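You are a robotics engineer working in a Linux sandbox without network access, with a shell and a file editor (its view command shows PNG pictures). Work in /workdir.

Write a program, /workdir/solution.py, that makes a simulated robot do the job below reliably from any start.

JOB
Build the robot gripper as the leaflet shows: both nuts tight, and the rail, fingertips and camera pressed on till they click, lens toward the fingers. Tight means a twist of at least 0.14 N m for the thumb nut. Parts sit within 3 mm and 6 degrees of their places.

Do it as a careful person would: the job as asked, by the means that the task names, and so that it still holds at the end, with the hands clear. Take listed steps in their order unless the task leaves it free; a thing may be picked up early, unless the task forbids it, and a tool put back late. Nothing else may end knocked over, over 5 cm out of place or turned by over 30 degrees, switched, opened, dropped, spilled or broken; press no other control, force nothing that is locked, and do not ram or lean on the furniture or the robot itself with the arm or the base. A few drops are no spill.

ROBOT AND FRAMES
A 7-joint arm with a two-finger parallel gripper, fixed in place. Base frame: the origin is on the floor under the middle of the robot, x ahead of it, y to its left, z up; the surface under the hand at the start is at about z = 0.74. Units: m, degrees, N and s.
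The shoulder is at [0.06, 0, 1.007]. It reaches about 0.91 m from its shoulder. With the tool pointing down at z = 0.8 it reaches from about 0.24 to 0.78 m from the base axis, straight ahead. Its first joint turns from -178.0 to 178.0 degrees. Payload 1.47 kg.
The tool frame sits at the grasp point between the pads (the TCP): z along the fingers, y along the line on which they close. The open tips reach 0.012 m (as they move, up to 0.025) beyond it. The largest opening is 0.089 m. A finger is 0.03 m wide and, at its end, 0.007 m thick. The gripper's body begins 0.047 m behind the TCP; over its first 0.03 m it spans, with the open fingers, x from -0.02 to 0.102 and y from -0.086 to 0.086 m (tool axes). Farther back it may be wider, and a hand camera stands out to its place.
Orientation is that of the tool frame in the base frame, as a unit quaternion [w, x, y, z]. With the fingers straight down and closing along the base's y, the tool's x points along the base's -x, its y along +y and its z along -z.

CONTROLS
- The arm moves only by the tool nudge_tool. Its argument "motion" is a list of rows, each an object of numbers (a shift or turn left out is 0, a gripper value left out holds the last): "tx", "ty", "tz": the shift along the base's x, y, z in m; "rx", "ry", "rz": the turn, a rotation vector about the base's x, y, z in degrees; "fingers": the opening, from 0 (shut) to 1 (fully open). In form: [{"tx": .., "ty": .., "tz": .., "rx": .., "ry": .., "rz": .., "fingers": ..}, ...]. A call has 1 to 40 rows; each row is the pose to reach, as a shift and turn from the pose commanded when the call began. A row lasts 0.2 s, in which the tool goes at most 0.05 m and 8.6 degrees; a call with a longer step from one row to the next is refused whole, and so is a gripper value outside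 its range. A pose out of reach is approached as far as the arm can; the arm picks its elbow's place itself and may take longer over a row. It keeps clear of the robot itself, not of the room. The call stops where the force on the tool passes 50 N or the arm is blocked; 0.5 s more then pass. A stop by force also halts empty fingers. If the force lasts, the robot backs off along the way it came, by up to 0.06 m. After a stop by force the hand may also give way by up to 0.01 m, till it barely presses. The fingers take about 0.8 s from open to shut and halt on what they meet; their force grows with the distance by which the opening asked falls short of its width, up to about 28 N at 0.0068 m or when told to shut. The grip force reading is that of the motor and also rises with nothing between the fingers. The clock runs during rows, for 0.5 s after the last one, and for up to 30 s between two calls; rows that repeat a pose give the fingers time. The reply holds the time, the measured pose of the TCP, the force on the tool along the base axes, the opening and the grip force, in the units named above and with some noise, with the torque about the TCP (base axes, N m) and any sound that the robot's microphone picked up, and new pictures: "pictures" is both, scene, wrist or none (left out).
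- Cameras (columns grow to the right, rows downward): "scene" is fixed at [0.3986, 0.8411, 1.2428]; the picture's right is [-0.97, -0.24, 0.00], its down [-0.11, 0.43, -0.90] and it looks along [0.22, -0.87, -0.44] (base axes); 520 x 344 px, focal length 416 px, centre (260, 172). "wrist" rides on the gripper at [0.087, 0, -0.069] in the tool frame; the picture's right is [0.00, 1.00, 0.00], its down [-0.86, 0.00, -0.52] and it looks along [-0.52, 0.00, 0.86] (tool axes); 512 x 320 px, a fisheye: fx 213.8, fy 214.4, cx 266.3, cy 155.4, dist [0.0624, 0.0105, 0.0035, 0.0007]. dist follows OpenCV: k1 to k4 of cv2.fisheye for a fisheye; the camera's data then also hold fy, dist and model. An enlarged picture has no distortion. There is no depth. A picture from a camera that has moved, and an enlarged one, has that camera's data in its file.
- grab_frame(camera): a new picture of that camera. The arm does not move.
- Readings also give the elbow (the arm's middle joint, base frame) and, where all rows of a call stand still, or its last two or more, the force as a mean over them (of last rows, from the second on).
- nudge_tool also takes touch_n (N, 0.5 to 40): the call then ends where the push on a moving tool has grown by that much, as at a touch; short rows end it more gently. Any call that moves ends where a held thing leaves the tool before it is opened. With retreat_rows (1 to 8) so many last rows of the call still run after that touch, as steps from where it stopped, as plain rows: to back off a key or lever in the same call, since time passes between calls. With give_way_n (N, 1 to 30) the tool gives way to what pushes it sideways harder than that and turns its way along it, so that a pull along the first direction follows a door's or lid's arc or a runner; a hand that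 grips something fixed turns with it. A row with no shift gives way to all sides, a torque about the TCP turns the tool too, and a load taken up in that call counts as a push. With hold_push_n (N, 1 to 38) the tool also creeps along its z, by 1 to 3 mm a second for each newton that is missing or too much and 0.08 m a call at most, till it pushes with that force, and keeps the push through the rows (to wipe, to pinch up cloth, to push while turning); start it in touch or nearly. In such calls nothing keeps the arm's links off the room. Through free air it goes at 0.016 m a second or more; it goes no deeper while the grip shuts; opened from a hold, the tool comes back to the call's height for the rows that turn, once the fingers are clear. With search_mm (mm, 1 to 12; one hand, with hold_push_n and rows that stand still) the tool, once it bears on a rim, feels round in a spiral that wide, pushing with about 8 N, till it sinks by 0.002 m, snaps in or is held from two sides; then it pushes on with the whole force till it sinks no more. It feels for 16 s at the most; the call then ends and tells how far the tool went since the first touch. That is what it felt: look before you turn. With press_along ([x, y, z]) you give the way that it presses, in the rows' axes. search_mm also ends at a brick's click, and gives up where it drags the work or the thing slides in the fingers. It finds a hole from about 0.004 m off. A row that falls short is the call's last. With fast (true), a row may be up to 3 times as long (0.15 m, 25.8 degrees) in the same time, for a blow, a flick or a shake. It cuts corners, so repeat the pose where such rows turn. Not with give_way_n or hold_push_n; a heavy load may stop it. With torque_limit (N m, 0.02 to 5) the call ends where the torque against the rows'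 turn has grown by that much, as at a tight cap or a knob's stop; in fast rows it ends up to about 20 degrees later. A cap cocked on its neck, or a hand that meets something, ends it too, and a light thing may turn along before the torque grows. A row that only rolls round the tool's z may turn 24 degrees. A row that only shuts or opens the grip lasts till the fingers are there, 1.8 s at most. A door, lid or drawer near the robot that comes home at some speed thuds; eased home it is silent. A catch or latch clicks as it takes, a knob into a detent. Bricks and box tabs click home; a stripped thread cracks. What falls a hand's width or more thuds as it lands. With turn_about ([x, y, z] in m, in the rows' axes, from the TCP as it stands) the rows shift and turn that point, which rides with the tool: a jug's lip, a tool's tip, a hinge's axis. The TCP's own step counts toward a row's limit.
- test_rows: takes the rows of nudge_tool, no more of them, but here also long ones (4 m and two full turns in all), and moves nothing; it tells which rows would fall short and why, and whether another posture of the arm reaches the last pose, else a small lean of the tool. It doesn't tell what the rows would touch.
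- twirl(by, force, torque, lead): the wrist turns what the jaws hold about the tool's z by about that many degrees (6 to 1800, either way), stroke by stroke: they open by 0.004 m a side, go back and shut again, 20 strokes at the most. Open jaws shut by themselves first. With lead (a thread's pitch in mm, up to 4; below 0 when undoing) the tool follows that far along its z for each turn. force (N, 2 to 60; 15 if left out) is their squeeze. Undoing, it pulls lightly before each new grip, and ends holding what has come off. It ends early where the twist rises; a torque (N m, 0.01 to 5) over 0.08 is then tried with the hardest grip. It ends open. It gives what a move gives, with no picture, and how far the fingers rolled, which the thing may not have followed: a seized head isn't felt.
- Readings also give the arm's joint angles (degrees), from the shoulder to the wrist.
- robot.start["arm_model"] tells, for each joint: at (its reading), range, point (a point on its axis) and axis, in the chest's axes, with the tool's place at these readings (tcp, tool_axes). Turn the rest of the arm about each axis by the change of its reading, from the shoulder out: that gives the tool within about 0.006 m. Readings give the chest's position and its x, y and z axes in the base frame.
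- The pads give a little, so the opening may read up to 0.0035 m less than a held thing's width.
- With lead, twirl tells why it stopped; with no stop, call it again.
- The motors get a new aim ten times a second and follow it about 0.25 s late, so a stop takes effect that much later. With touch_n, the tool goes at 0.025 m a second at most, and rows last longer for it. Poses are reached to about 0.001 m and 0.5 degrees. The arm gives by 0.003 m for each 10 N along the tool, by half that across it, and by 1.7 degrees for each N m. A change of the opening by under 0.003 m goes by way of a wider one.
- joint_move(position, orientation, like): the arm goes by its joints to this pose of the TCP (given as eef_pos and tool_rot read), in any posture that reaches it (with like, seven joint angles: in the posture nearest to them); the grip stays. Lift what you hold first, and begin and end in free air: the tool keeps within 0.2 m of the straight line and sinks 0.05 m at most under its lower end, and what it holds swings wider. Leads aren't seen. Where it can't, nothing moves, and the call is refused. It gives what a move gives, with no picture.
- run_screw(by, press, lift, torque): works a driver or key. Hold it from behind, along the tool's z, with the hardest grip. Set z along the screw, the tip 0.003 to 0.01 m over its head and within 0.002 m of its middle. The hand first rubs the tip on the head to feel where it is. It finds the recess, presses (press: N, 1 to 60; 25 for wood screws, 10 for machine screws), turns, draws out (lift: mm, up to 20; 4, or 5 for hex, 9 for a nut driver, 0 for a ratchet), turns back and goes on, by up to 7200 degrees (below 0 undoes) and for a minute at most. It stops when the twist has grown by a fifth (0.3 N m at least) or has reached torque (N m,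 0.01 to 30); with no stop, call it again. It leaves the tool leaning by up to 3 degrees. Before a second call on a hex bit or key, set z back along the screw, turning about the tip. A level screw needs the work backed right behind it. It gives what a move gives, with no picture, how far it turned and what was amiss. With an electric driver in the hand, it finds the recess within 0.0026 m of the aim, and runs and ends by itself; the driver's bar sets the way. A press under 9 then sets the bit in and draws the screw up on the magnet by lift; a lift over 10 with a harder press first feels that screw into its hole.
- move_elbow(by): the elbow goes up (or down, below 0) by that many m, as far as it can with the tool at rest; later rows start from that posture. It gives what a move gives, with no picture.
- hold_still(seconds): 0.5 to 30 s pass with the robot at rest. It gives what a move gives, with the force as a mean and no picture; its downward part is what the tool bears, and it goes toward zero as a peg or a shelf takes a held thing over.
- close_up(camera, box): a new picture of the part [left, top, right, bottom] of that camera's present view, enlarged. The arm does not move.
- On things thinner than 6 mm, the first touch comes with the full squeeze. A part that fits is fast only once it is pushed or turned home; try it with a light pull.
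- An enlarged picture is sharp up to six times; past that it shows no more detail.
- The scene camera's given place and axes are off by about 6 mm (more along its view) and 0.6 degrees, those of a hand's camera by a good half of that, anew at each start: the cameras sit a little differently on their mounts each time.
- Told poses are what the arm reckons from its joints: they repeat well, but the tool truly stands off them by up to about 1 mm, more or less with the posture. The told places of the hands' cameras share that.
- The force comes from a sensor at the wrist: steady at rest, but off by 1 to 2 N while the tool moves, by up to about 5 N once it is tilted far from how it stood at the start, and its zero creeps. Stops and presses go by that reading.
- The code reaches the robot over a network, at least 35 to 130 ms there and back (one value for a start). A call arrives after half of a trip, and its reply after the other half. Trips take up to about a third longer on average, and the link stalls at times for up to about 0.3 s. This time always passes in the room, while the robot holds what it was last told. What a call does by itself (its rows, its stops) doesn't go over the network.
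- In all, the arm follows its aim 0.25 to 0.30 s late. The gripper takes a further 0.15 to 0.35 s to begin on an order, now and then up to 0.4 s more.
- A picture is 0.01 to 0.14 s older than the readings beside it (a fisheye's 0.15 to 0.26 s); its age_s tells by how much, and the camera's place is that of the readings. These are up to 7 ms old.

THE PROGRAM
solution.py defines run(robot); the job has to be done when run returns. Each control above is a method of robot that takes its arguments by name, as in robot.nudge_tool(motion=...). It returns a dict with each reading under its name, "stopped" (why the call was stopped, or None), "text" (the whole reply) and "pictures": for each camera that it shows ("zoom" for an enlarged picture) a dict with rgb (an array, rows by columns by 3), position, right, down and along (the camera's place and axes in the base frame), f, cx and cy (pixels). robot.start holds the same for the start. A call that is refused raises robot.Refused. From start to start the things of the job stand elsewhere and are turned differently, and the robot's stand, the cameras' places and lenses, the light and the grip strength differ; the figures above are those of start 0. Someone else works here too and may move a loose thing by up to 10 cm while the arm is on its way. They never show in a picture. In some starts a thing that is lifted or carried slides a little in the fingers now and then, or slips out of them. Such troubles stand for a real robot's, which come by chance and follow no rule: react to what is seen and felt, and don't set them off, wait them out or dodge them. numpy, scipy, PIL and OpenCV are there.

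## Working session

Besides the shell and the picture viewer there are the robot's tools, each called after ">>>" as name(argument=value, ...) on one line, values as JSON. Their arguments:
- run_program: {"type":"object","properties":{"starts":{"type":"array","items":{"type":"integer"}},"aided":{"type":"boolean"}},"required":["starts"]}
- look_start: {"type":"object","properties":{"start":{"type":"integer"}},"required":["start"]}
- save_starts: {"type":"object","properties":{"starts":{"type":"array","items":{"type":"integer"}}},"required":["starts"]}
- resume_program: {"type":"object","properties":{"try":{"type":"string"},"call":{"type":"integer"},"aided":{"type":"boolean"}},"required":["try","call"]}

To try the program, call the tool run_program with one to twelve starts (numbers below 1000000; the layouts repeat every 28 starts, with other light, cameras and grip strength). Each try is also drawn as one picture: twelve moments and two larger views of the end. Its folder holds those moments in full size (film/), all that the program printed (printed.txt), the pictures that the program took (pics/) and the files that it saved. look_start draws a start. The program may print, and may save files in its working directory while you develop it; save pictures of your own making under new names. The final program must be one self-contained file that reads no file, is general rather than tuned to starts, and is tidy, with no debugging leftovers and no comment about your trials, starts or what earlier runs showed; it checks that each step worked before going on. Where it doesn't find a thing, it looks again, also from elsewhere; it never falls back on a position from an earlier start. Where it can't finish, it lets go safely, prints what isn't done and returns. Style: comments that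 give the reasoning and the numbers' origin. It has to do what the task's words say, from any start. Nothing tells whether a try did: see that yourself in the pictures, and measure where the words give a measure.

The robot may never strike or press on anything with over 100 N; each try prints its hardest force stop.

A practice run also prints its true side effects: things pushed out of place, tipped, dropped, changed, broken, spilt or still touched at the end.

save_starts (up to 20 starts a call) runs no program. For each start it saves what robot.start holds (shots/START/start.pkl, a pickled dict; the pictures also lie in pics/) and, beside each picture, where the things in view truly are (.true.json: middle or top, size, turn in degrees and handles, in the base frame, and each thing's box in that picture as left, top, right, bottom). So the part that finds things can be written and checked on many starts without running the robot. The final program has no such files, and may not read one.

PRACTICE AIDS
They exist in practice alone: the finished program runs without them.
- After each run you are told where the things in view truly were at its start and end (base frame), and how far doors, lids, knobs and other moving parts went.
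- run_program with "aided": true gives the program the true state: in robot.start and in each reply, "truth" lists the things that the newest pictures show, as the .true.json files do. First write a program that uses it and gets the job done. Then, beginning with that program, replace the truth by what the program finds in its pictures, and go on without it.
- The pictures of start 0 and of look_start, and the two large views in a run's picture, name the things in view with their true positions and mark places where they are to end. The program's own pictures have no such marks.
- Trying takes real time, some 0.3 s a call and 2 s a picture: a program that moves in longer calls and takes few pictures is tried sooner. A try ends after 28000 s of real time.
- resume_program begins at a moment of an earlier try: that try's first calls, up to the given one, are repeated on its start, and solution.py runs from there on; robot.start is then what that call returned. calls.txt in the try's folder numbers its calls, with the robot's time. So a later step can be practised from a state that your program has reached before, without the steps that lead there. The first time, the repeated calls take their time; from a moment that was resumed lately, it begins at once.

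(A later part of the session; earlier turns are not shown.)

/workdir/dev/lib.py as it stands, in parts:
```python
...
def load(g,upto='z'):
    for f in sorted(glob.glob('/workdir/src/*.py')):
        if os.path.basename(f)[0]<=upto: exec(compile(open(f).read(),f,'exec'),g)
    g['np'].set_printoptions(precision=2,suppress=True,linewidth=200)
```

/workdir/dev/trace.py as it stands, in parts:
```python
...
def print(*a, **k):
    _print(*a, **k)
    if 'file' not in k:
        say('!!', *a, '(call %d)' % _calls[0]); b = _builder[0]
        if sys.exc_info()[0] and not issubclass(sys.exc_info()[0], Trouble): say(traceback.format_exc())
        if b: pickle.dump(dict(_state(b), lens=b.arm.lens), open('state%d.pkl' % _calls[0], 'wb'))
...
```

```bash
cd /workdir && cat dev/tr.sh; cat mk.sh; wc -l runs/019_start18/trace.txt; cut -c1-200 runs/019_start18/trace.txt | head -70
```

```text
#!/bin/bash
# tr.sh RUN 'from' 'to' : compact trace
sed -n "/== $2/,/== ${3:-zzzz}/p" /workdir/runs/$1/trace.txt | sed -E 's/ spread\[[^]]*\]//; s/ +/ /g; s/\[ /[/g; s/ \]/]/g; s/-0\. /0 /g; s/([0-9])\. /\1 /g; s/([0-9])\.\]/\1]/g' | sed -E 's/it sank and bears again, or is held from two sides/SANK/; s/the tool went since the first touch/since/; s/hold_push_n/push/' | cut -c1-${W:-220}
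#!/bin/bash
# mk.sh [RESUME state path] [UNTIL] [extra dev file]: traced dev build.   ./mk.sh final : the plain program
cd /workdir
if [ "$1" = final ]; then cat src/*.py > solution.py
else (cat src/*.py; echo "RESUME='${1:+/workdir/$1}'; UNTIL=${2:-99}"; [ -n "$3" ] && cat dev/$3; cat dev/trace.py) > solution.py; fi
python -m py_compile solution.py && rm -rf __pycache__
651 runs/019_start18/trace.txt
 put_aside 
 set_down 
  #68 t126 move_elbow by=0.2 -> went[0.1 0.  0.1] z862.2 F[-0.3 -0.5 -0.4] gap28.0
     j [-60.9, 79.6, 97.9, 107.8, 101.9, -94.3, -175.2] [0.09, -0.04, 0.0]
  #69 t129 9r d[101.  100.6 -52.2]  -> went[100.7 100.4 -51.6] z810.6 F[-0.2 -0.4 -1. ] gap28.0
     j [-30.1, 72.5, 75.2, 74.4, 111.1, -81.3, -139.8] [0.06, -0.03, 0.0]
  #70 t132 10r d[-70.3  -2.8 249.9]  -> went[-70.4  -2.3 249.6] z1060.2 F[-0.2 -0.4 -0.2] gap28.0
     j [-70.1, 43.5, 113.6, 110.2, 117.4, -71.0, -125.6] [0.07, -0.03, 0.02]
REFUSED joint_move it found no way there; nothing moved
!! While setting a part down: joint_move was refused (it found no way there; nothing moved). (call 70)
 set_down 
  #71 t133 move_elbow by=0.2 -> went[ 0.1 -0.4  0. ] z1060.2 F[-0.1 -0.8 -0.5] gap28.0
     j [-93.8, 12.2, 108.4, 104.6, 158.5, -50.6, -158.8] [0.11, -0.02, 0.05]
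  #72 t136 9r d[  50.6   22.9 -250.2]  -> went[  50.8   22.7 -250.4] z809.8 F[-0.2 -0.4 -0.5] gap28.0
     j [-24.1, 57.3, 54.7, 80.0, 132.0, -67.6, -143.6] [0.05, -0.03, 0.0]
  #73 t138 9r d[-51.6  -4.3 250.1]  -> went[-51.6  -4.5 249.9] z1059.7 F[ 0.1 -0.2 -0.5] gap28.0
     j [-81.7, 21.0, 107.0, 105.6, 145.2, -54.7, -144.5] [0.04, 0.0, 0.02]
REFUSED joint_move it found no way there; nothing moved
!! At the first nut: joint_move was refused (it found no way there; nothing moved). (call 73)
 put_aside 
 set_down 
  #74 t140 move_elbow by=0.2 -> went[0.1 0.4 0.4] z1060.1 F[ 0.1 -0.5 -0.8] gap28.0
     j [-116.4, 3.8, 124.1, 103.1, 174.6, -49.2, -170.5] [0.07, -0.02, 0.04]
  #75 t143 9r d[  31.3   24.3 -250.1]  -> went[  31.6   24.2 -250. ] z810.1 F[ 0.3 -0.4 -0.7] gap28.0
     j [-25.9, 55.9, 59.1, 87.3, 129.1, -66.5, -136.7] [0.05, 0.03, 0.0]
  #76 t146 9r d[-33.6  -4.3 250. ]  -> went[-34.3  -4.4 250.7] z1060.8 F[ 0.6 -1.2 -0.6] gap28.0
     j [-79.4, 20.8, 107.4, 105.6, 145.1, -54.7, -142.0] [0.16, 0.05, 0.08]
REFUSED joint_move it found no way there; nothing moved
!! While setting a part down: joint_move was refused (it found no way there; nothing moved). (call 76)
 set_down 
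  #77 t147 move_elbow by=0.2 -> went[ 0.3 -0.1 -0.3] z1060.5 F[ 0.1 -0.4 -0.7] gap28.0
     j [-82.7, 16.8, 106.8, 104.9, 151.2, -52.8, -147.2] [0.06, -0.01, 0.04]
  #78 t149 9r d[  33.7    4.6 -250.5]  -> went[  34.     4.8 -250.8] z809.7 F[-0.6 -0.4 -1. ] gap28.0
     j [-25.5, 55.2, 57.9, 87.4, 130.2, -65.7, -137.8] [0.07, -0.08, 0.01]
  #79 t152 9r d[-33.7  -4.1 250.1]  -> went[-34.2  -4.2 250. ] z1059.7 F[ 0.1 -0.6 -0.5] gap28.0
     j [-78.2, 21.6, 107.1, 105.7, 143.8, -55.3, -141.2] [0.08, 0.0, 0.05]
REFUSED joint_move it found no way there; nothing moved
!! At the first nut: joint_move was refused (it found no way there; nothing moved). (call 79)
 put_aside 
 set_down 
  #80 t153 move_elbow by=0.2 -> went[ 0.3  0.  -0.1] z1059.6 F[ 0.  -0.6 -0.6] gap28.0
     j [-98.7, 6.0, 111.9, 103.2, 169.6, -49.7, -163.8] [0.08, -0.02, 0.05]
  #81 t156 9r d[  33.6    4.  -249.6]  -> went[  33.4    4.5 -249.9] z809.7 F[ 0.3 -0.7 -0.9] gap28.0
     j [-26.2, 56.0, 59.5, 87.8, 128.7, -66.4, -136.3] [0.1, 0.05, 0.0]
  #82 t159 9r d[-33.6  -3.8 250.1]  -> went[-33.8  -4.  250.9] z1060.6 F[ 0.2 -0.7 -0.8] gap28.0
     j [-78.4, 20.7, 106.6, 105.3, 145.2, -55.2, -141.9] [0.1, -0.01, 0.05]
REFUSED joint_move it found no way there; nothing moved
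!! While setting a part down: joint_move was refused (it found no way there; nothing moved). (call 82)
 set_down 
  #83 t161 move_elbow by=0.2 -> went[ 0.1  1.2 -1. ] z1059.6 F[ 0.2 -0.5 -1. ] gap28.0
     j [-123.1, 3.2, 133.0, 103.4, 175.5, -49.0, -168.5] [0.1, -0.03, 0.05]
  #84 t164 9r d[  33.9    2.3 -249.6]  -> went[  34.3    1.2 -249.6] z810.0 F[-0.3 -0.4 -0.6] gap28.0
     j [-26.0, 55.9, 58.8, 87.2, 129.4, -66.5, -137.3] [0.06, -0.06, 0.0]
  #85 t166 9r d[-33.5  -5.  250. ]  -> went[-34.3  -5.4 250.6] z1060.6 F[ 0.3 -0.6 -0.8] gap28.0
     j [-79.1, 20.4, 106.7, 105.3, 145.4, -55.0, -142.6] [0.09, 0.0, 0.04]
REFUSED joint_move it found no way there; nothing moved
!! At the first nut: joint_move was refused (it found no way there; nothing moved). (call 85)
 put_aside 
 set_down 
  #86 t168 move_elbow by=0.2 -> went[0.7 0.3 0.3] z1060.9 F[ 0.1  0.  -1. ] gap28.0
     j [-83.5, 16.1, 106.9, 104.8, 152.0, -52.5, -148.1] [0.01, -0.03, 0.01]
  #87 t170 9r d[  33.2    6.2 -250.9]  -> went[  33.8    6.7 -251.1] z809.8 F[ 0.2 -0.4 -0.8] gap28.0
     j [-25.1, 55.5, 57.8, 86.8, 130.3, -66.3, -137.5] [0.07, 0.02, 0.01]
  #88 t172 9r d[-33.8  -3.9 250.1]  -> went[-34.7  -4.3 250.6] z1060.4 F[ 0.1 -0.6 -0.7] gap28.0
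     j [-78.9, 21.6, 107.5, 105.8, 144.3, -55.0, -141.6] [0.08, -0.01, 0.04]
REFUSED joint_move it found no way there; nothing moved
!! While setting a part down: joint_move was refused (it found no way there; nothing moved). (call 88)
 set_down 
  #89 t174 move_elbow by=0.2 -> went[ 0.1 -0.2 -0.4] z1060.0 F[-0.3 -0.4 -0.7] gap28.0
     j [-102.5, 5.7, 114.8, 103.4, 171.2, -49.4, -165.1] [0.05, -0.06, 0.02]
```

```bash
cd /workdir && cat dev/trace.py; cat dev/exp_drop.py; ls dev
```

```text
# ======================= dev tracing (never in the final file) =======================
import pickle, os, json, time, traceback, copyreg, sys
_log = open('trace.txt', 'w', buffering=1)
def say(*a): print(*a, file=_log)
np.set_printoptions(precision=2, suppress=True, linewidth=200)
_calls = [0]; _pics = [0]
class Traced:
    def __init__(self, robot): self._r = robot; self.start = robot.start; self.Refused = robot.Refused; self._last = robot.start
    def __getattr__(self, name):
        f = getattr(self._r, name)
        def call(**kw):
            try: r = f(**kw)
            except Exception as e: say('REFUSED', name, e); raise
            _calls[0] += 1
            if name in ('close_up', 'grab_frame', 'test_rows'):
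                if r.get('heard'): say('  #%d picture heard %s' % (_calls[0], r['heard']))
                return r
            m = kw.get('motion'); o = {k: v for k, v in kw.items() if k != 'motion'}
            what = name if not m else '%dr d%s%s' % (len(m), np.round([m[-1].get(k, 0) * 1e3 for k in ('tx', 'ty', 'tz')], 1), ' f%.2f' % m[-1]['fingers'] if 'fingers' in m[-1] else '')
            extra = {k: v for k, v in r.items() if k not in ('t', 'eef_pos', 'tool_rot', 'ft_force', 'ft_torque', 'finger_gap', 'grip_force', 'joint angles', 'elbow', 'chest position', 'chest axes', 'text', 'pictures', 'stopped', 'truth', 'mean force', 'mean torque') and not k.startswith(('joints allow', 'stopped in') + ('out of',) * (name == 'move_elbow'))}
            say('  #%d t%.0f %s %s -> went%s z%.1f F%s gap%.1f%s%s' % (_calls[0], r['t'], what, ' '.join('%s=%s' % kv for kv in o.items() if kv[0] != 'press_along'), np.round((np.array(r['eef_pos']) - self._last['eef_pos']) * 1e3, 1), r['eef_pos'][2] * 1e3,
                np.round(r['ft_force'], 1), r['finger_gap'] * 1e3, ' STOP ' + str(r['stopped']).split(';')[0].replace('stopped in ','').replace('the force on the tool changed by as much as was asked','touch') if r['stopped'] else '', ' ' + str(extra) if extra else ''))
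            if name in ('twirl', 'joint_move') or abs(r['joint angles'][4]) > 90 or r['joint angles'][5] < 10: say('     j', r['joint angles'], r['ft_torque'])
            self._last = r
            return r
        return call
_zoom = Arm.zoom
_current = [None]
def _flush():
    v = _current[0]
    if v is not None: cv2.imwrite('v%03d.jpg' % v.number, v.drawn, [cv2.IMWRITE_JPEG_QUALITY, 88])
def zoom(self, box):
    _flush()
    class R:
        def close_up(s, **kw):
            s.r = robot.close_up(**kw); return s.r
    robot, r = self.robot, R(); self.robot = r
    try: v = _zoom(self, box)
    finally: self.robot = robot
    pic = r.r['pictures']['zoom']; _pics[0] += 1; v.number = _pics[0]
    v.drawn = (255 * (pic['rgb'][:, :, ::-1] / 255.) ** .7).astype(np.uint8).copy()
    cv2.putText(v.drawn, '%d %s' % (v.number, _stage[0]), (4, 16), 0, .55, (0, 255, 255), 2)
    b = _builder[0]
    pickle.dump(dict(pic=pic, tcp=self.tool[:3, 3].copy(), mount=self.mount, gap=self.gap, stage=_stage[0], state=_state(b)), open('v%03d.pkl' % v.number, 'wb'))
    _current[0] = v
    return v
Arm.zoom = zoom
_stage = ['survey']; _builder = [None]; _quiet = [0]
def _logged(f, tag):
    def g(views, group, frame, doubt, *rest):
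        _quiet[0] += 1
        try: r = f(views, group, frame, doubt, *rest)
        finally: _quiet[0] -= 1
        if not _quiet[0] and len(views) == 1 and hasattr(views[0], 'drawn') and isinstance(group[0][0], Kind):
            v = views[0]; D = inverse(frame) @ r.motion @ frame
            say('  %s v%d %s: share %.2f n%d d%s r%s' % (tag, v.number, group[0][0].name if len(group) == 1 else 'build', r.share, r.borne, np.round(D[:3, 3] * 1e3, 1), np.round(np.degrees(rotvec(D[:3, :3])), 1)))
            pts = apply(r.motion, seen_edges(v, group, r.motion, rest[-1])[0])
            for u in v.project(pts): cv2.circle(v.drawn, tuple((u * 16).astype(int)), 12, ((255, 0, 255) if tag == 'fit' else (255, 255, 0)) if len(group) == 1 else (0, 255, 0), -1, cv2.LINE_AA, 4)
        return r
    return g
fit = _logged(fit, 'fit'); wide_fit = _logged(wide_fit, 'wide')
def _hush(owner, name):
    f = getattr(owner, name) if owner else globals()[name]
    def g(*a, **k):
        _quiet[0] += 1
        try: return f(*a, **k)
        finally: _quiet[0] -= 1
    setattr(owner, name, g) if owner else globals().__setitem__(name, g)
_hush(Scene, 'detect'); _hush(None, 'fallen_pose'); _hush(None, 'merit')
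def _state(b):
    s = b.scene
    return dict(things=[dict(vars(t), kind=t.kind.name) for t in s.things], held=s.things.index(s.held) if s.held in s.things else None,
                built={n: s.things.index(t) for n, t in b.built.items()}, table=vars(s.table), green=s.green, mount=b.arm.mount,
                lost=[dict(vars(t), kind=t.kind.name) for t in s.lost], sounds=list(b.arm.sounds), failed={k.name: v for k, v in s.failed.items()})
def _announce(name):
    f = getattr(Builder, name)
    def g(self, *a, **k):
        what = ' '.join(x.name if isinstance(x, Step) else x.kind.name if isinstance(x, Thing) else
                        '%s cost%.1f w%.0f lean%.0f tcp%s' % (x.thing.kind.name, x.cost, x.width * 1e3, lean_of(x.tool), inverse(x.hold)[:3, 3] * 1e3) if isinstance(x, Move) else '%s lean%.0f pull%s' % (x.thing.kind.name, lean_of(x.tool), x.pull * 1e3) if isinstance(x, Drag) else (x[0] if len(x) == 1 else 'all') if isinstance(x, list) else '' for x in a)
        if name == 'advance':
            say('== %s try %d (call %d) cpu %.0f' % (what, a[1], _calls[0], time.process_time())); pickle.dump(dict(_state(self), lens=self.arm.lens), open('state%d.pkl' % _calls[0], 'wb'))
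        else: say(' ' + name, what)
        _stage[0] = name + ' ' + what[:24]
        return f(self, *a, **k)
    setattr(Builder, name, g)
for _n in ('advance', 'take', 'set_down', 'put_in', 'drag', 'make_way', 'put_aside', 'inspect', 'peck', 'finish'): _announce(_n)
_init = Builder.__init__
def _binit(self, robot):
    _builder[0] = self
    if RESUME:
        d = pickle.load(open(RESUME, 'rb')); _calls[0] = int(RESUME.split('state')[-1][:-4])
        self.robot = robot; robot.start = dict(robot.start, pictures=dict(wrist=d['lens']))
        _T = Table.__init__; Table.__init__ = lambda t, p: vars(t).update(d['table'])
        _init(self, robot); s = self.scene
        kinds = {k.name: k for k in [*KIT, LEAFLET]}
        for t in d['things']:
            th = Thing(kinds[t['kind']], t['pose']); vars(th).update(t, kind=th.kind); s.things.append(th)
        self.built = {n: s.things[k] for n, k in d['built'].items()}
        s.green, s.calibrated, self.arm.mount = d['green'], True, d['mount']
        s.survey = lambda: None; s.held = None if d['held'] is None else s.things[d['held']]
        for t in d.get('lost', []):
            th = Thing(kinds[t['kind']], t['pose']); vars(th).update(t, kind=th.kind); s.lost.append(th)
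        self.arm.sounds = d.get('sounds', ['snap'] * sum(t.kind in CLICKING for t in self.built.values()))
        s.failed.update({kinds[k]: v for k, v in d.get('failed', {}).items()})
    else: _init(self, robot)
Builder.__init__ = _binit
_print = print
def print(*a, **k):
    _print(*a, **k)
    if 'file' not in k:
        say('!!', *a, '(call %d)' % _calls[0]); b = _builder[0]
        if sys.exc_info()[0] and not issubclass(sys.exc_info()[0], Trouble): say(traceback.format_exc())
        if b: pickle.dump(dict(_state(b), lens=b.arm.lens), open('state%d.pkl' % _calls[0], 'wb'))
_run = run
def run(robot):
    try: _run(Traced(robot))
    except BaseException: say(traceback.format_exc()); raise
    finally: _flush()
_detect = Scene.detect
def _d(self, scans, any_way):
    before = list(self.things); r = _detect(self, scans, any_way)
    say('  detect(%d scans): new %s; missing %s' % (len(scans), ['%s r%.2f z%.0f up%s' % (t.kind.name, math.dist(t.middle[:2], SHOULDER[:2]), t.middle[2] * 1e3, np.round(t.pose[2, :3], 1)) for t in self.things if t not in before] if before[2:] else '..', [k.name for k in self.missing()]))
    return r
Scene.detect = _d
_examine = Scene.examine
def _e(self, thing, reach):
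    _stage[0] = 'examine ' + thing.kind.name; first = _pics[0] + 1; r = _examine(self, thing, reach)
    say('  examine %s reach %.2f v%d-%d: share %s at %s up %s %s' % (thing.kind.name, reach, first, _pics[0], r and round(r, 2), thing.middle * 1e3, thing.pose[2, :3], 'flat' if thing.doubt is LEVEL else 'tilted'))
    return r
Scene.examine = _e
if UNTIL < 99: Builder.steps_left = lambda self: [step for step in STEPS[:UNTIL] if step.name not in self.built]


# ---- dev: drop parts over the work and take pictures of them
import pickle as _pk
PLANS = {14: (0, ['housing', 'first nut']), 15: (1, ['first nut', 'second nut', 'servo']), 16: (1, ['servo', 'first nut', 'second nut']),
         17: (4, ['rail', 'crank']), 18: (5, ['crank', 'first slider', 'second slider']), 19: (5, ['first slider', 'crank', 'first link']),
         20: (6, ['first slider', 'first link', 'second slider']), 21: (8, ['first link', 'second link', 'first finger']),
         22: (8, ['second link', 'first finger', 'post']), 23: (10, ['first finger', 'second finger', 'first fingertip']),
         24: (12, ['first fingertip', 'second fingertip', 'post', 'camera']), 25: (12, ['camera', 'post', 'first fingertip', 'second fingertip'])}
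class Dropped(Exception): pass
def round_views(scene, middle, top):
    box = middle * (1, 1, 0) + np.array([(x, y, z) for x in (-0.09, 0.09) for y in (-0.09, 0.09) for z in (TABLE_Z, TABLE_Z + 0.06)])
    for yaw in heading(scene.of(FOOT)[0].pose[:3, 0]) + np.array([90, 0, 180, -90]):
        for height in (90, 130):
            tool = scene.poised(np.r_[middle[:2], top] + turn('z', yaw) @ (35, 0, height) * MM, FULL_GAP, yaw + np.array([-20, 0, 20]))
            if tool is not None:
                scene.travel(tool, FULL_GAP)
                yield scene.arm.look(box, 160)
                break
def run(robot):
    n = min(PLANS, key=lambda k: math.dist(_pk.load(open(f'/workdir/shots/{k}/start.pkl', 'rb'))['eef_pos'], robot.start['eef_pos']))
    until, drops = PLANS[n]; rng = np.random.default_rng(n); print('plan', n, until, drops)
    b = Builder(robot); scene, arm = b.scene, b.arm
    scene.survey()
    Builder.steps_left = lambda self: [s for s in STEPS[:until] if s.name not in self.built and s.kind is not NUT]
    Builder.fetch_early = lambda self: False
    if until: b.build()
    else: b.find_missing(None)
    def put_in(step, twin):
        held = scene.held
        goal = raised(b.seat(step) @ twin @ inverse(held.hold), step.depth + 9)
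        path = scene.relief().route(arm.numbers(), goal, arm.gap, apply(held.hold, held.kind.points[::4]))
        left = rng.uniform(0.008, 0.06)
        k = next(k for k, T in enumerate(path) if math.dist(T[:2, 3], goal[:2, 3]) < left)
        arm.follow(path[:k + 1], None, 0.8); scene.check_hold()
        arm.grip(min(FULL_GAP, arm.gap + 0.02)); held.pose = arm.tool @ held.hold; scene.lose(held)
        arm.follow([raised(arm.tool, 30)], pace=0.5)
        raise Dropped()
    b.put_in = put_in
    for name in drops:
        step = STEP_NAMED[name]
        for t in range(5):
            try:
                if scene.held: b.put_aside()
                b.advance(step, t)
            except Trouble as e: print('trouble', e)
            except Dropped:
                hint = scene.lost[-1]; first = _pics[0] + 1
                top = max(th.corners[:, 2].max() for th in b.built.values())
                try: list(round_views(scene, hint.middle, top))
                except Trouble as e: print('trouble', e)
                print('DROP', name, first, _pics[0])
                scene.lost = []
                break
ba.pkl
ba.py
cam0.py
collect.py
dims.py
drops.py
exp1.py
exp2.py
exp3.py
exp_drop.py
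fingercal.py
holds.py
holds2.py
leafA.png
leafB.png
lib.py
rect.py
scenes.py
shapes.py
sheet.py
slib.py
stats.py
sum.sh
t_bad.py
t_brace.py
t_cal.py
t_det.py
t_det2.py
t_edge.py
t_err.py
t_fallplan.py
t_fit.py
t_free.py
t_map.py
t_plan.py
t_post.py
t_refine.py
t_route.py
t_show.py
t_tumble.py
tr.sh
trace.py
truth.py
tum.sh
tum_sheet.py
vlib.py
```

```bash
cd /workdir && python - <<'E'
import pickle
s=pickle.load(open('shots/18/start.pkl','rb'))
print(s['arm_model']); print(s['joint angles'])
E
grep -n "j \[" runs/018_start18/trace.txt | head -3; grep -n -B14 -m1 "j \[" runs/018_start18/trace.txt | cut -c1-200;  grep -n -B14 -A6 -m1 "j \[" runs/018_start23/trace.txt | cut -c1-200
```

```text
{'at': [41.89, 1.83, 1.79, 99.56, -0.07, 78.59, -136.35], 'range': [[-175.0, 175.0], [-116.0, 118.0], [-175.0, 175.0], [-3.0, 181.0], [-175.0, 175.0], [-95.0, 178.0], [-175.0, 175.0]], 'point': [[0.06, 0.0, 0.0], [0.06, 0.0, 0.0], [0.067, 0.0062, 0.2929], [0.1049, 0.0425, 0.2912], [0.3588, 0.2849, 0.2995], [0.3588, 0.2849, 0.2995], [0.4138, 0.3374, 0.2026]], 'axis': [[0.0, 0.0, 1.0], [-0.6677, 0.7444, 0.0], [0.0237, 0.0213, 0.9995], [-0.6905, 0.7233, 0.001], [0.7089, 0.6771, -0.1974], [-0.6907, 0.7231, -0.0003], [0.0006, 0.0001, -1.0]], 'slides': [False, False, False, False, False, False, False], 'tcp': [0.4139, 0.3374, 0.0528], 'tool_axes': [[-1.0, -0.0006, -0.0005], [-0.0006, 1.0, 0.0001], [0.0006, 0.0001, -1.0]]}
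[41.9, 1.8, 1.8, 99.6, -0.1, 78.6, -136.3]
8:     j [-2.6, 3.7, -40.0, 117.7, 3.5, 41.5, -2.4] [0.12, 0.01, 0.0]
55:     j [24.8, 6.9, -32.2, 128.4, 5.0, 45.7, 14.3] [0.07, -0.01, 0.01]
60:     j [4.1, -22.6, -9.6, 143.0, -5.8, 41.5, 4.4] [0.08, 0.03, 0.02]
1-!! plan 18 5 ['crank', 'first slider', 'second slider'] (call 0)
2-  #1 t5 22r d[122.5 -62.5 -81.8] f1.00  -> went[122.9 -62.9 -81.8] z978.0 F[-0.1 -0.3  0.3] gap88.8
3-  #5 t8 9r d[ 189.9 -204.9    0. ] f1.00  -> went[ 189.6 -205.1   -0.1] z977.9 F[-0.1 -0.6 -0.1] gap88.8
4-  #7 t11 9r d[ -29.1 -276.9    0. ] f1.00  -> went[ -28.9 -276.7    0.6] z978.5 F[ 0.2 -0.8  0. ] gap88.8
5-  #9 t13 8r d[-237.8   77.3   -0.1] f1.00  -> went[-238.3   77.8   -0.7] z977.8 F[ 0.4 -0.5  0.1] gap88.8
6-  #11 t16 8r d[   9.4 -238.3    0. ] f1.00  -> went[   9.5 -238.7    0.5] z978.3 F[ 0.2 -1.3 -0.2] gap88.8
7-  #13 t17 move_elbow by=0.2 -> went[ 0.   0.1 -0.2] z978.1 F[ 0.2 -0.8 -0.1] gap88.8 {'out of reach, approached as far as the arm can': 'row 1'}
8:     j [-2.6, 3.7, -40.0, 117.7, 3.5, 41.5, -2.4] [0.12, 0.01, 0.0]
1-!! plan 23 10 ['first finger', 'second finger', 'first fingertip'] (call 0)
2-  #1 t2 move_elbow by=0.2 -> went[0.  0.2 0. ] z1026.5 F[-0.3  0.3  0. ] gap88.7 {'out of reach, approached as far as the arm can': 'row 1'}
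3:     j [51.5, -16.0, -27.4, 121.6, -7.7, 72.8, -152.7] [-0.04, -0.06, -0.01]
4-  #2 t7 24r d[ 19.2 -12.9 -48.5] f1.00  -> went[ 19.1 -13.3 -48.6] z977.9 F[-0.4  0.2  0.3] gap88.7
5-  #6 t10 8r d[237.8  77.4   0. ] f1.00  -> went[237.7  77.9  -0.8] z977.1 F[ 0.1 -0.2  0.7] gap88.7
6-  #8 t12 10r d[ -99.2 -321.5    0.2] f1.00  -> went[ -99.  -322.1    0.8] z977.9 F[-0.1  0.   0.9] gap88.7
7-  #10 t15 8r d[-198.2 -132.4    0. ] f1.00  -> went[-198.5 -131.8    0.7] z978.6 F[0.2 0.1 0.6] gap88.7
8-  #12 t17 9r d[240.5 -88.2  -0.1] f1.00  -> went[240.8 -88.3  -0.9] z977.7 F[-0.7  0.   0.5] gap88.7
9-  #14 t18 move_elbow by=0.2 -> went[0. 0. 0.] z977.7 F[-0.6  0.1  0.5] gap88.7 {'out of reach, approached as far as the arm can': 'row 1'}
```

```bash
cd /workdir && grep -v "     j \[" runs/019_start18/trace.txt | grep -n -E "!!|==|examine|detect|take|put_in|REFUSED" | cut -c1-190 | awk 'NR>36' | head -90
```

```text
123:!! While setting a part down: the servo left the fingers. (call 124)
129:  detect(1 scans): new ['servo r0.63 z757 up[0. 1. 0.]']; missing []
134:  examine servo reach 0.04 v2-5: share 0.88 at [690.72  47.1  757.  ] up [0. 1. 0.] flat
140:== first nut  try 9 (call 140) cpu 11
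141: take nut cost-1.9 w22 lean0 tcp[-0.    0.   27.67]
146: put_in first nut 
171:== second nut  try 0 (call 159) cpu 15
172: take nut cost0.1 w22 lean0 tcp[-0.    0.   27.67]
177: put_in second nut 
201:== servo  try 0 (call 177) cpu 17
202: take servo cost14.4 w28 lean0 tcp[ 0.   29.97 19.8 ]
216:== servo  try 1 (call 188) cpu 18
217: take servo cost12.2 w28 lean40 tcp[ -0.   -23.53  39.55]
230:!! At the servo: the servo met something where it was to be set down. (call 198)
240:!! While setting a part down: the servo met something where it was to be set down. (call 204)
249:  detect(1 scans): new ['servo r0.43 z767 up[-0. -0. -1.]']; missing []
257:  examine servo reach 0.04 v23-26: share 0.89 at [478.7  100.94 778.79] up [-0. -0.  1.] tilted
263:== servo  try 2 (call 225) cpu 26
264: take servo cost-1.6 w34 lean0 tcp[-0.    0.   56.22]
270: put_in servo 
296:!! At the servo: the servo does not go in. (call 246)
304:!! While setting a part down: the servo met something where it was to be set down. (call 250)
311:  detect(1 scans): new ['servo r0.39 z767 up[-0. -0. -1.]']; missing []
316:  examine servo reach 0.04 v34-37: share 0.88 at [420.15 140.28 778.72] up [ 0.   -0.01  1.  ] tilted
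322:== servo  try 3 (call 266) cpu 33
323: take servo cost-1.7 w34 lean0 tcp[-0.    0.   56.22]
328: put_in servo 
354:!! At the servo: the servo does not go in. (call 286)
361:!! While setting a part down: the servo met something where it was to be set down. (call 289)
368:  detect(1 scans): new ['servo r0.33 z767 up[ 0.  0. -1.]']; missing []
374:  examine servo reach 0.04 v45-48: share 1.0 at [ 339.99 -179.96  766.6 ] up [-0.  0. -1.] flat
380:== servo  try 4 (call 306) cpu 41
381: take servo cost22.8 w34 lean45 tcp[-20.16  -0.    -0.36]
394:== servo  try 5 (call 316) cpu 45
395: take servo cost12.3 w34 lean40 tcp[-21.5    0.    37.84]
408:== servo  try 6 (call 326) cpu 47
409: take servo cost-1.6 w28 lean0 tcp[-0.   -0.   56.57]
415: put_in servo 
417:!! At the servo: the servo left the fingers. (call 332)
419:  detect(1 scans): new []; missing ['servo']
421:  detect(2 scans): new []; missing ['servo']
427:  examine servo reach 0.11 v57-60: share 0.92 at [511.92 -78.79 728.37] up [-0.75 -0.23  0.62] tilted
434:== servo  try 7 (call 348) cpu 57
436: take slider cost3.4 w30 lean0 tcp[10.    0.   38.57]
449:== servo  try 8 (call 358) cpu 69
451: take fingertip cost3.5 w18 lean0 tcp[-0.  -0.  40.7]
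465:== servo  try 9 (call 369) cpu 80
467: take fingertip cost3.5 w18 lean0 tcp[-0.  -0.  40.7]
480:== servo  try 10 (call 379) cpu 89
482: take fingertip cost3.5 w18 lean0 tcp[-0.  -0.  40.7]
495:== servo  try 11 (call 389) cpu 100
497: take fingertip cost3.5 w18 lean0 tcp[-0.  -0.  40.7]
510:== servo  try 12 (call 399) cpu 110
512: take fingertip cost3.5 w18 lean0 tcp[-0.  -0.  40.7]
525:== servo  try 13 (call 409) cpu 120
527: take fingertip cost3.5 w18 lean0 tcp[-0.  -0.  40.7]
540:== servo  try 14 (call 419) cpu 130
542: take fingertip cost3.5 w18 lean0 tcp[-0.  -0.  40.7]
555:== servo  try 15 (call 429) cpu 141
557: take fingertip cost3.5 w18 lean0 tcp[-0.  -0.  40.7]
572:!! Not done: servo, rail, the last look. (call 440)
```

```bash
cd /workdir && grep -v "     j \[" runs/019_start18/trace.txt | sed -n '112,140p;201,262p' | cut -c1-190; ls runs/019_start18 | head; cat runs/019_start18/printed.txt | tail -5
```

```text
 set_down 
  #119 t241 move_elbow by=0.2 -> went[-0.5  0.5  0.3] z1060.3 F[-0.1 -0.5 -0.4] gap28.0
  #120 t244 9r d[  34.     3.1 -250.3]  -> went[  33.8    2.6 -251. ] z809.3 F[ 0.   0.  -1.3] gap28.0
  #121 t247 9r d[-33.5  -4.5 250.2]  -> went[-33.3  -4.1 250.5] z1059.8 F[-0.2 -1.  -0.1] gap28.0
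REFUSED joint_move it found no way there; nothing moved
!! At the first nut: joint_move was refused (it found no way there; nothing moved). (call 121)
 put_aside 
 set_down 
  #122 t248 move_elbow by=0.2 -> went[0.3 0.  0.1] z1059.9 F[ 0.3 -0.9 -0.5] gap28.0
  #123 t250 9r d[  33.2    4.6 -249.9]  -> went[  33.     3.9 -250.5] z809.4 F[-0.2 -0.5 -0.7] gap28.0
  #124 t253 9r d[-33.4  -4.6 250.2]  -> went[-28.8  -2.5 226.7] z1036.1 F[ 0.5 -0.2 -0.3] gap0.0 STOP row 9: the held thing left the tool
!! While setting a part down: the servo left the fingers. (call 124)
  #125 t254 move_elbow by=0.2 -> went[ 0.2 -0.5  0.4] z1036.5 F[-0.5 -0.2 -0.1] gap0.0
  #126 t256 6r d[-33.6 -12.4 -58.5] f1.00  -> went[-33.7 -12.7 -58.4] z978.1 F[ 0.2 -0.5  0.4] gap88.5
  #127 t257 6r d[-0.1 -0.2 82. ]  -> went[-0.5  0.  81.8] z1059.9 F[ 0.1 -0.5 -0.2] gap88.5
  #128 t263 joint_move position=[0.45783753520760523, 0.041536677526464526, 1.06] orientation=[0.0, 0.998647544937405, 0.051991162619175156, 0.0] like=[5.960435696279523, -15, 0, 115, 0, 80,
  #129 t265 6r d[ 20.1   3.  -82.3] f1.00  -> went[ 20.2   3.4 -82.8] z977.5 F[ 0.  -0.3 -0.1] gap88.5
  detect(1 scans): new ['servo r0.63 z757 up[0. 1. 0.]']; missing []
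  #131 t268 12r d[ 236.1   29.4 -116.7] f1.00  -> went[ 236.1   29.5 -116.2] z861.3 F[ 0.3  0.3 -0.2] gap88.5
  #133 t271 9r d[  3.7 -49.5  -0. ] f1.00  -> went[  4.  -49.6   0.2] z861.5 F[-0.3 -0.4 -0.4] gap88.5
  #135 t276 21r d[-53.2  45.5  -0.1] f1.00  -> went[-53.   45.7  -0.7] z860.8 F[ 0.  -0.4 -0.7] gap88.5
  #137 t283 32r d[  3.6 -49.4   0.1] f1.00  -> went[  3.2 -49.3   0.4] z861.2 F[-0.1 -0.3 -0.5] gap88.5
  examine servo reach 0.04 v2-5: share 0.88 at [690.72  47.1  757.  ] up [0. 1. 0.] flat
 inspect all
  #139 t293 21r d[-214.3 -133.2    2.8] f1.00  -> went[-214.  -133.2    3. ] z864.2 F[ 0.5 -0.6 -0.3] gap88.5
  wide v6 build: share 0.94 n652 d[ 0.  -0.2 -0.4] r[-0.  0.  0.]
  fit v6 foot: share 0.90 n245 d[-0.1 -0.  -0. ] r[ 0. -0.  0.]
  fit v6 housing: share 0.96 n405 d[0. 0. 0.] r[-0. -0. -0.]
== first nut  try 9 (call 140) cpu 11
== servo  try 0 (call 177) cpu 17
 take servo cost14.4 w28 lean0 tcp[ 0.   29.97 19.8 ]
  #178 t674 9r d[258.8  99.4  17.6] f0.42  -> went[259.1  99.7  17.4] z841.8 F[-0.2 -0.7 -0.7] gap36.7
  wide v17 servo: share 0.93 n157 d[ 0.9  0.1 -0. ] r[ 0.  -0.  -0.5]
  #180 t677 14r d[  0.8  -0.2 -55. ] touch_n=4 -> went[  0.7  -0.6 -54.6] z787.2 F[ 0.2 -0.5  0.3] gap36.7
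  #181 t679 1r d[0. 0. 0.] f0.00  -> went[-0.2 -0.1 -0.1] z787.1 F[ 0.2 -0.5  0.4] gap28.0
  #182 t680 5r d[-0.1 -0.2 12.6] touch_n=15 -> went[-0.1  0.1 11.9] z799.0 F[ 0.1  0.  -1. ] gap28.0
 set_down  
  #183 t684 17r d[-88.4 -35.3   1.6]  -> went[-87.8 -35.2   2.4] z801.4 F[-0.4 -0.4 -1.3] gap28.0
  fit v18 servo: share 0.93 n125 d[-0.2 -0.   0.2] r[ 0.  -2.5 -0. ]
  wide v18 servo: share 0.92 n124 d[-0.5  0.   0.6] r[ 0.1 -2.6  0.1]
  #185 t688 14r d[ -0.4  -0.5 -10.8] touch_n=3 -> went[ -1.3  -1.  -11.4] z790.0 F[ 0.  -0.6 -0.7] gap28.0
  #186 t690 19r d[  0.1   0.1 -10.9] touch_n=2 -> went[ 0.3  0.2 -2.1] z787.9 F[ 0.3 -0.7 -0.6] gap28.0 STOP row 6: touch
  #187 t691 1r d[0. 0. 0.] f0.42  -> went[0. 0. 0.] z787.9 F[-0.1 -0.5 -0.1] gap37.2
  #188 t692 3r d[-0.7 -1.4 35. ]  -> went[-0.5 -1.2 35. ] z822.9 F[ 0.2 -0.5 -0.1] gap37.2
== servo  try 1 (call 188) cpu 18
 take servo cost12.2 w28 lean40 tcp[ -0.   -23.53  39.55]
  #189 t696 8r d[26.8 50.7 -0.2] f0.42  -> went[27.  50.8 -0.3] z822.6 F[ 0.7 -0.1 -0.9] gap37.2
  wide v19 servo: share 0.98 n137 d[-1.   0.3 -0. ] r[ 0.  -0.  -0.8]
  #191 t699 14r d[-17.2 -32.1 -42.1] touch_n=4 -> went[-17.5 -32.6 -41.7] z780.9 F[ 1.  -0.9 -0.9] gap37.2
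  #192 t700 1r d[0. 0. 0.] f0.00  -> went[0.1 0.  0.2] z781.1 F[ 1.  -1.  -0.4] gap28.0
 set_down  
  #193 t706 22r d[-26.8   0.7  12.6]  -> went[-26.4   1.2  11.7] z792.8 F[ 1.1 -0.8 -0.1] gap28.0
  #194 t708 10r d[-69.6  -4.  266.8]  -> went[-70.5  -4.1 267.7] z1060.5 F[ 0.4 -0.5 -0.7] gap28.0
  #195 t710 joint_move position=[0.4592609103519054, 0.02430484447528456, 1.06] orientation=[0.0, 0.9995379622304906, 0.03039509927798011, 0.0] like=[3.48355834138853, -15, 0, 115, 0, 80, 0]
  #196 t713 12r d[ 119.2    7.  -266.5]  -> went[ 119.2    7.6 -266.4] z793.4 F[ 1.3 -0.6 -0.6] gap28.0
  fit v20 servo: share 0.84 n75 d[ 1.5 -0.1  0. ] r[0.1 1.3 0.2]
  wide v20 servo: share 0.96 n83 d[-0.  0.  3.] r[-0.4  3.7  0. ]
  #198 t717 16r d[-1.3  0.4 -8.1] touch_n=3 -> went[-1.7 -0.6  0.9] z794.3 F[ 1.2 -0.5  0.7] gap28.0 STOP row 14: touch
!! At the servo: the servo met something where it was to be set down. (call 198)
 put_aside 
 set_down 
  #199 t718 5r d[-59.1  41.3   1.9]  -> went[-59.   41.8   1.6] z795.9 F[ 1.2 -0.9 -0.8] gap28.0
  #200 t721 10r d[-13.5  -1.8 263.8]  -> went[-13.2  -2.  264.1] z1060.0 F[ 0.2 -0.8 -0.8] gap28.0
  #201 t723 joint_move position=[0.45500044222616104, 0.0630448304077126, 1.06] orientation=[0.0, 0.9968703791279492, 0.0790534453221284, 0.0] like=[9.068319655255916, -15, 0, 115, 0, 80, 0]
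  #202 t726 12r d[  62.9   10.  -263.8]  -> went[  62.9   10.7 -264. ] z796.0 F[ 1.1 -1.2 -0.7] gap28.0
  fit v21 servo: share 0.97 n84 d[0.1 0.  0. ] r[0.1 0.2 0.2]
  wide v21 servo: share 0.98 n84 d[ 0.1 -0.   0. ] r[0.5 0.2 0.5]
  #204 t727 6r d[ -0.   -0.1 -11. ] touch_n=3 -> went[ 0.3 -0.5 -1.5] z794.5 F[ 1.1 -0.9  0.6] gap28.0 STOP row 4: touch
!! While setting a part down: the servo met something where it was to be set down. (call 204)
 set_down 
  #205 t728 move_elbow by=0.2 -> went[ 0.  -0.1  0. ] z794.5 F[ 1.2 -0.8  0.6] gap28.0
  #206 t730 5r d[-60.4  40.    1.7]  -> went[-61.   40.    1.6] z796.1 F[ 1.2 -0.9 -0.8] gap28.0
  #207 t731 6r d[  0.2   0.  -11. ] touch_n=3 -> went[ 0.8  0.2 -1.6] z794.5 F[ 0.9 -0.3  0.6] gap28.0 STOP row 3: touch
  #208 t732 1r d[0. 0. 0.] f0.42  -> went[ 0.  -0.1  0. ] z794.5 F[ 1.  -0.4  0.3] gap37.2
  #209 t734 3r d[-21.9  12.2  24.4]  -> went[-22.5  12.4  24.6] z819.1 F[ 0.9 -1.1  0.4] gap37.2
  #210 t734 move_elbow by=0.2 -> went[ 0.  -0.1 -0.1] z819.0 F[ 0.9 -0.8  0.4] gap37.2
  #211 t737 10r d[-82.1 -62.7 159. ] f1.00  -> went[-81.5 -62.5 159. ] z978.0 F[ 0.2 -0.3 -0.2] gap88.8
  detect(1 scans): new ['servo r0.43 z767 up[-0. -0. -1.]']; missing []
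  #213 t740 7r d[147.9  64.2 -97.6] f1.00  -> went[148.   64.2 -97.8] z880.2 F[ 0.  -0.2 -0.6] gap88.8
  #215 t741 move_elbow by=0.2 -> went[-0.2  0.   0.2] z880.4 F[ 0.  -0.3 -0.4] gap88.8
  #216 t743 9r d[  3.3 -49.5   0. ] f1.00  -> went[  2.7 -49.9  -0.8] z879.6 F[ 0.2 -0.4  0.2] gap88.8
  #218 t744 move_elbow by=0.2 -> went[0.  0.4 0.1] z879.7 F[ 0.2 -0.3  0. ] gap88.8
  #219 t749 21r d[-52.4  45.8   0.7] f1.00  -> went[-52.   46.4   1. ] z880.7 F[ 0.2 -0.8 -0.5] gap88.8
  #221 t750 move_elbow by=0.2 -> went[ 0.1 -0.2  0. ] z880.7 F[ 0.3 -0.7 -0.4] gap88.8
  #222 t757 32r d[  3.1 -49.8  -0.3] f1.00  -> went[  2.9 -50.7   0.3] z881.0 F[ 0.3 -0.3 -0.1] gap88.8
  examine servo reach 0.04 v23-26: share 0.89 at [478.7  100.94 778.79] up [-0. -0.  1.] tilted
 inspect all
  #224 t766 21r d[  -2.1 -185.8  -16.6] f1.00  -> went[  -2.  -185.5  -17.5] z863.5 F[ 0.2 -0.3 -0.2] gap88.8
  wide v27 build: share 0.92 n706 d[-0.2 -0.5 -0.5] r[-0.   0.  -0.2]
  fit v27 foot: share 0.94 n226 d[-0.1 -0.1 -0. ] r[ 0.  0. -0.]
  fit v27 housing: share 0.95 n355 d[0.1 0.  0. ] r[-0. -0. -0.]
calls.txt
film
film.png
pics
printed.txt
solution.py
state100.pkl
state103.pkl
state106.pkl
state109.pkl
While setting a part down: the servo met something where it was to be set down.
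At the servo: the servo does not go in.
While setting a part down: the servo met something where it was to be set down.
At the servo: the servo left the fingers.
Not done: servo, rail, the last look.
```

```bash
cd /workdir && cat src/b_parts.py; cat dev/sheet.py
```

```text
# ---------------------------------------------------------------------------
# The kit. Sizes are in mm, measured in enlarged pictures. Each part's frame has
# its origin in the middle of its underside and stands as in the leaflet, with
# x along the rail and y toward the camera post.
# ---------------------------------------------------------------------------

def at(x=0.0, y=0.0, z=0.0, yaw=0.0):
    return pose(turn('z', yaw), np.array([x, y, z]) * MM)


class Grip:
    """Two opposite faces to hold: the axis across them, and the box (mm) that they bound, slanted about x."""

    def __init__(self, axis, x, y, z, cost=0.0, slant=0.0):
        box = np.array([(-v, v) if np.isscalar(v) else v for v in (x, y, z)]) * MM
        # In the grip's frame, as in the tool's, the fingers close along y.
        rot = {'x': turn('z', 90), 'y': np.eye(3), 'z': turn('x', 90)}[axis]
        self.frame, self.cost = pose(turn('x', slant) @ rot, box.mean(1)), cost
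        self.size = np.abs(rot.T @ np.ptp(box, axis=1))


class Kind(Solid):
    """A kind of part. Its twins are the turns that leave it the same; lies is how it is laid out."""

    def __init__(self, name, prisms, grips=(), twins=(), lies=np.eye(3), **options):
        super().__init__(prisms, **options)
        self.name, self.colour, self.grips = name, prisms[0].colour, grips
        self.twins, self.usual = [np.eye(4), *twins], self.resting(lies)

    def resting(self, rot):
        """The pose in which the part, so turned, stands on the plane z = 0 over the origin."""
        return pose(rot, (*-(rot @ self.centre)[:2], -(self.corners @ rot[2]).min()))

    def flipped(self, T):
        """The pose turned end for end in each of three ways; all of them fill the same box."""
        return [T @ pose(turn(axis, 180), self.centre - turn(axis, 180) @ self.centre) for axis in 'xyz']

    def weight_at(self):
        return self.low + (np.argwhere(self.voxels()).mean(0) - 0.5) * self.voxel

    def inner(self):
        """Some points within the part, reckoned from its centre."""
        return self.low + (np.random.default_rng(0).choice(np.argwhere(self.voxels()), 24) - 0.5) * self.voxel - self.centre

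    def steadiness(self, rot):
        """By how many degrees the part, standing so turned, may tilt before it falls over."""
        arms = (self.corners - self.weight_at) @ rot.T
        feet = arms[arms[:, 2] < arms[:, 2].min() + 0.15 * MM]
        margin = -ConvexHull(feet[:, :2], qhull_options='QJ').equations[:, 2].max()
        return math.degrees(math.atan2(margin, -arms[:, 2].min()))

    def rests(self):
        """The ways in which the part can stand or lie on a table, the usual one first."""
        found = [self.usual]
        for down in ConvexHull(self.corners).equations[:, :3]:
            rot = Rotation.align_vectors([-UP], [down])[0].as_matrix()
            known = any((rest @ twin)[2, :3] @ down < -0.998 for rest in found for twin in self.twins)
            if not known and self.steadiness(rot) > 3:
                found.append(self.resting(rot))
        return found


HALF_TURN = [at(yaw=180)]
SIDES = (1, -1)


def peg(width, depth, middle, low, high, colour, chamfer=1.2):
    """An upright peg, and the four hollows that chamfer its end."""
    prisms = [Prism(rect(width, depth, 0, middle), low, high, colour)]
    for (axis, size, centre), s in itertools.product(zip('yx', (width, depth), middle), SIDES):
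        side = centre + s * size / 2
        prisms.append(Prism([(side, high - chamfer), (side, high), (side - s * chamfer, high)][::s], -25, 25, axis=axis))
    return prisms


FOOT = Kind('foot', [
    Prism(rect(169.8, 110, 9.8), 2, 15.9, 'slate'),
    Prism(rect(140, 80), 0, 2, 'slate'),
    *(Prism(disc(6, (62 * s, 0)), 15.9, 31, 'pin') for s in SIDES)], twins=HALF_TURN, spacing=2.5)
HOUSING = Kind('housing', [
    Prism(rect(149.65, 25.8, 12.9, steps=6), 0, 5.75, 'blue'),
    Prism(rect(49.75, 46.7, 2.8), 0, 35.75, 'blue'),
    Prism(rect(25.9, 43.9, 1, (0, 31.95)), 0, 23.7, 'blue'),
    Prism(rect(28.8, 34.7), 6, 35.75),
    Prism(rect(16.6, 12.4, 0, (0, 44)), 6, 23.7),
    *(Prism(disc(6.9, (62 * s, 0)), 0, 5.75) for s in SIDES)],
    [Grip('x', 24.9, 20, (8, 35.7)), Grip('y', 22, 23.4, (25, 35.7), 0.3), Grip('x', 13, (25, 53), (0, 23.7), 1),
     Grip('y', (28, 62), 12.9, (0, 5.7), 2), Grip('y', (-62, -28), 12.9, (0, 5.7), 2)], spacing=2)
NUT = Kind('nut', [
    Prism(disc(21.3, steps=6), 3.6, 13.5, 'brass'),
    Prism(disc(16.3, steps=6), 0, 3.6, 'brass'),
    Prism(disc(6.7), 0, 13.5)],
    [Grip('y', 2, 10.9, (3.6, 13.5)), Grip('z', 6, 6, (0, 13.7), 0.5)],
    [at(yaw=a) for a in range(15, 360, 15)])
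SERVO = Kind('servo', [
    Prism(rect(28, 34), 0, 39.6, 'black'),
    *peg(6.1, 10, (0, 0), 39.6, 53.2, 'brass')],
    [Grip('x', 14, 17, (0, 39.6)), Grip('y', 14, 17, (0, 39.6))], HALF_TURN)
RAIL = Kind('rail', [
    Prism(rect(183.75, 47.2, 2.9), 0, 9.55, 'steel'),
    *(Prism(rect(61.8, 47.2, 3.1, (60.98 * s, 0)), 9.55, 15.5, 'steel') for s in SIDES),
    Prism(rect(171.1, 31), 9.55, 15.5),
    Prism(rect(28.75, 34.7), 0, 9.55)],
    [Grip('y', 28, 23.6, (0, 9.5)), Grip('y', (33, 88), 23.6, (0, 15.5), 2), Grip('y', (-88, -33), 23.6, (0, 15.5), 2)],
    HALF_TURN, spacing=2.5)
CRANK = Kind('crank', [
    Prism(rect(17.8, 53.9, 8.9, steps=5), 0, 9.5, 'red'),
    Prism(rect(6.5, 10.45), 0, 9.5),
    *(Prism(disc(5, (0, 18 * s)), 9.5, 19.9, 'pin') for s in SIDES)],
    [Grip('x', 8.9, 18, (0, 9.5)), Grip('y', 2, 27, (0, 9.5), 1), Grip('z', 8, 14, (0, 9.5), 1)], HALF_TURN)
SLIDER = Kind('slider', [
    Prism(rect(48, 30.1, 2), 0, 9.75, 'white'),
    Prism(rect(28, 30.1, 2, (10, 0)), 9.75, 27.75, 'white'),
    Prism(rect(14.6, 20.5, 0, (10, 0)), 10, 27.75),
    Prism(disc(5, (-16, 8)), 9.75, 20.1, 'pin')],
    [Grip('y', (-2, 22), 15, (0, 27.7)), Grip('x', (-4, 24), 13, (11, 27.7), 0.5), Grip('x', 24, 13, (0, 9.7), 0.5),
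     Grip('z', (-2, 22), 14, (0, 27.8), 0.5)])
LINK = Kind('link', [
    Prism(rect(59, 12.9, 6.45, steps=5), 0, 7.6, 'yellow'),
    *(Prism(disc(6.15, (23 * s, 0)), 0, 7.6) for s in SIDES)],
    [Grip('y', 23, 6.45, (0, 7.6)), Grip('x', 29.5, 2, (0, 7.6), 1), Grip('z', 23, 6.45, (0, 7.6), 1)],
    HALF_TURN + [pose(turn(axis, 180), (0, 0, 7.6 * MM)) for axis in 'xy'])
FINGER = Kind('finger', [
    Prism([(-10.7, 18), (10.6, 18), (10.9, 38.6), (-4.4, 65.1), (-21.7, 65.1), (-21.45, 56.9)], -9.9, 9.9, 'orange', 'y'),
    Prism(rect(14, 19.8), 0, 18, 'orange'),
    *peg(8.1, 14, (-12.9, 0), 65.1, 84, 'orange')],
    [Grip('x', (-17, -9), 7, (66, 83)), Grip('x', 7, 9.9, (0, 17), 0.3), Grip('y', (-13, 3), 9.9, (30, 62))],
    lies=turn('x', 90))
FINGER_PEG = Solid(FINGER.prisms[1:2], spacing=1)
FINGERTIP = Kind('fingertip', [
    Prism(rect(17.8, 23.9, 2.1), 0, 31.5, 'black'),
    Prism(rect(8.7, 14.6), 0, 18)],
    [Grip('x', 8.9, 10, (0, 31.5)), Grip('y', 7, 12, (0, 31.5)), Grip('z', 8, 11, (0, 31.5), 0.5)], HALF_TURN)
POST = Kind('post', [
    Prism(rect(16, 12), 0, 49.5, 'green'),
    Prism([(-6, 49.5), (6, 49.5), (20, 81.5), (8, 81.5)], -8, 8, 'green', 'x'),
    *peg(10, 8.1, (0, 14), 81.5, 93.8, 'green')],
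    [Grip('x', 8, (6, 15), (66, 81)), Grip('x', 8, 6, (22, 49), 0.3), Grip('x', 5, (10, 18), (82.5, 93), 0.6),
     Grip('y', 5, (10, 18), (82.5, 93), 0.8), Grip('y', 8, 6, (10, 46), 0.8),
     Grip('y', 8, (1.5, 12.5), (51, 80), 0.8, slant=-23.6)])
CAMERA = Kind('camera', [
    Prism(rect(41.6, 24, 4), 0, 30.1, 'grey'),
    Prism(disc(17.7, (0, 17.6)), -17.8, -12, 'black', 'y'),
    Prism(rect(10.6, 8.7), 0, 12)],
    [Grip('x', 20.8, 8, (0, 30)), Grip('y', 7, (-17.8, 12), (11, 24), 1.5), Grip('z', 18, 10, (0, 30.1), 0.5)])

# What stands on the table besides: the post's rack, and the leaflet, which leans back from its lower edge.
RACK = Kind('rack', [
    Prism(rect(200, 60, 5), 0, 16, 'wood'),
    *(Prism(rect(15, 21, 0, (x, 0)), 4, 16) for x in (-50, 20))], spacing=2.5)
LEAFLET = Kind('leaflet', [Prism([(0, 0), (3, 0), (135, 264), (132, 264)], -210, 210, 'paper', 'x')],
               spacing=6, voxel=2)
POST_IN_RACK = at(75, 0, 4)
import sys,cv2,numpy as np,glob
run=(glob.glob('/workdir/runs/'+sys.argv[1]) or sorted(glob.glob('/workdir/runs/'+sys.argv[1]+'*')))[-1]; ns=[]
for a in sys.argv[2:]:
    if '-' in a: x,y=a.split('-'); ns+=range(int(x),int(y)+1)
    else: ns.append(int(a))
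ims=[im for im in (cv2.imread('%s/v%03d.jpg'%(run,n)) for n in ns) if im is not None]
ims=[cv2.resize(im,(512,512)) for im in ims]
n=min(len(ims),3 if len(ims)<=6 else 4 if len(ims)<=12 else 6)
while len(ims)%n: ims.append(0*ims[0])
im=np.vstack([np.hstack(ims[j:j+n]) for j in range(0,len(ims),n)]); s=min(1,1600/im.shape[1])
cv2.imwrite('/tmp/a.png',cv2.resize(im,None,fx=s,fy=s,interpolation=cv2.INTER_AREA))
```

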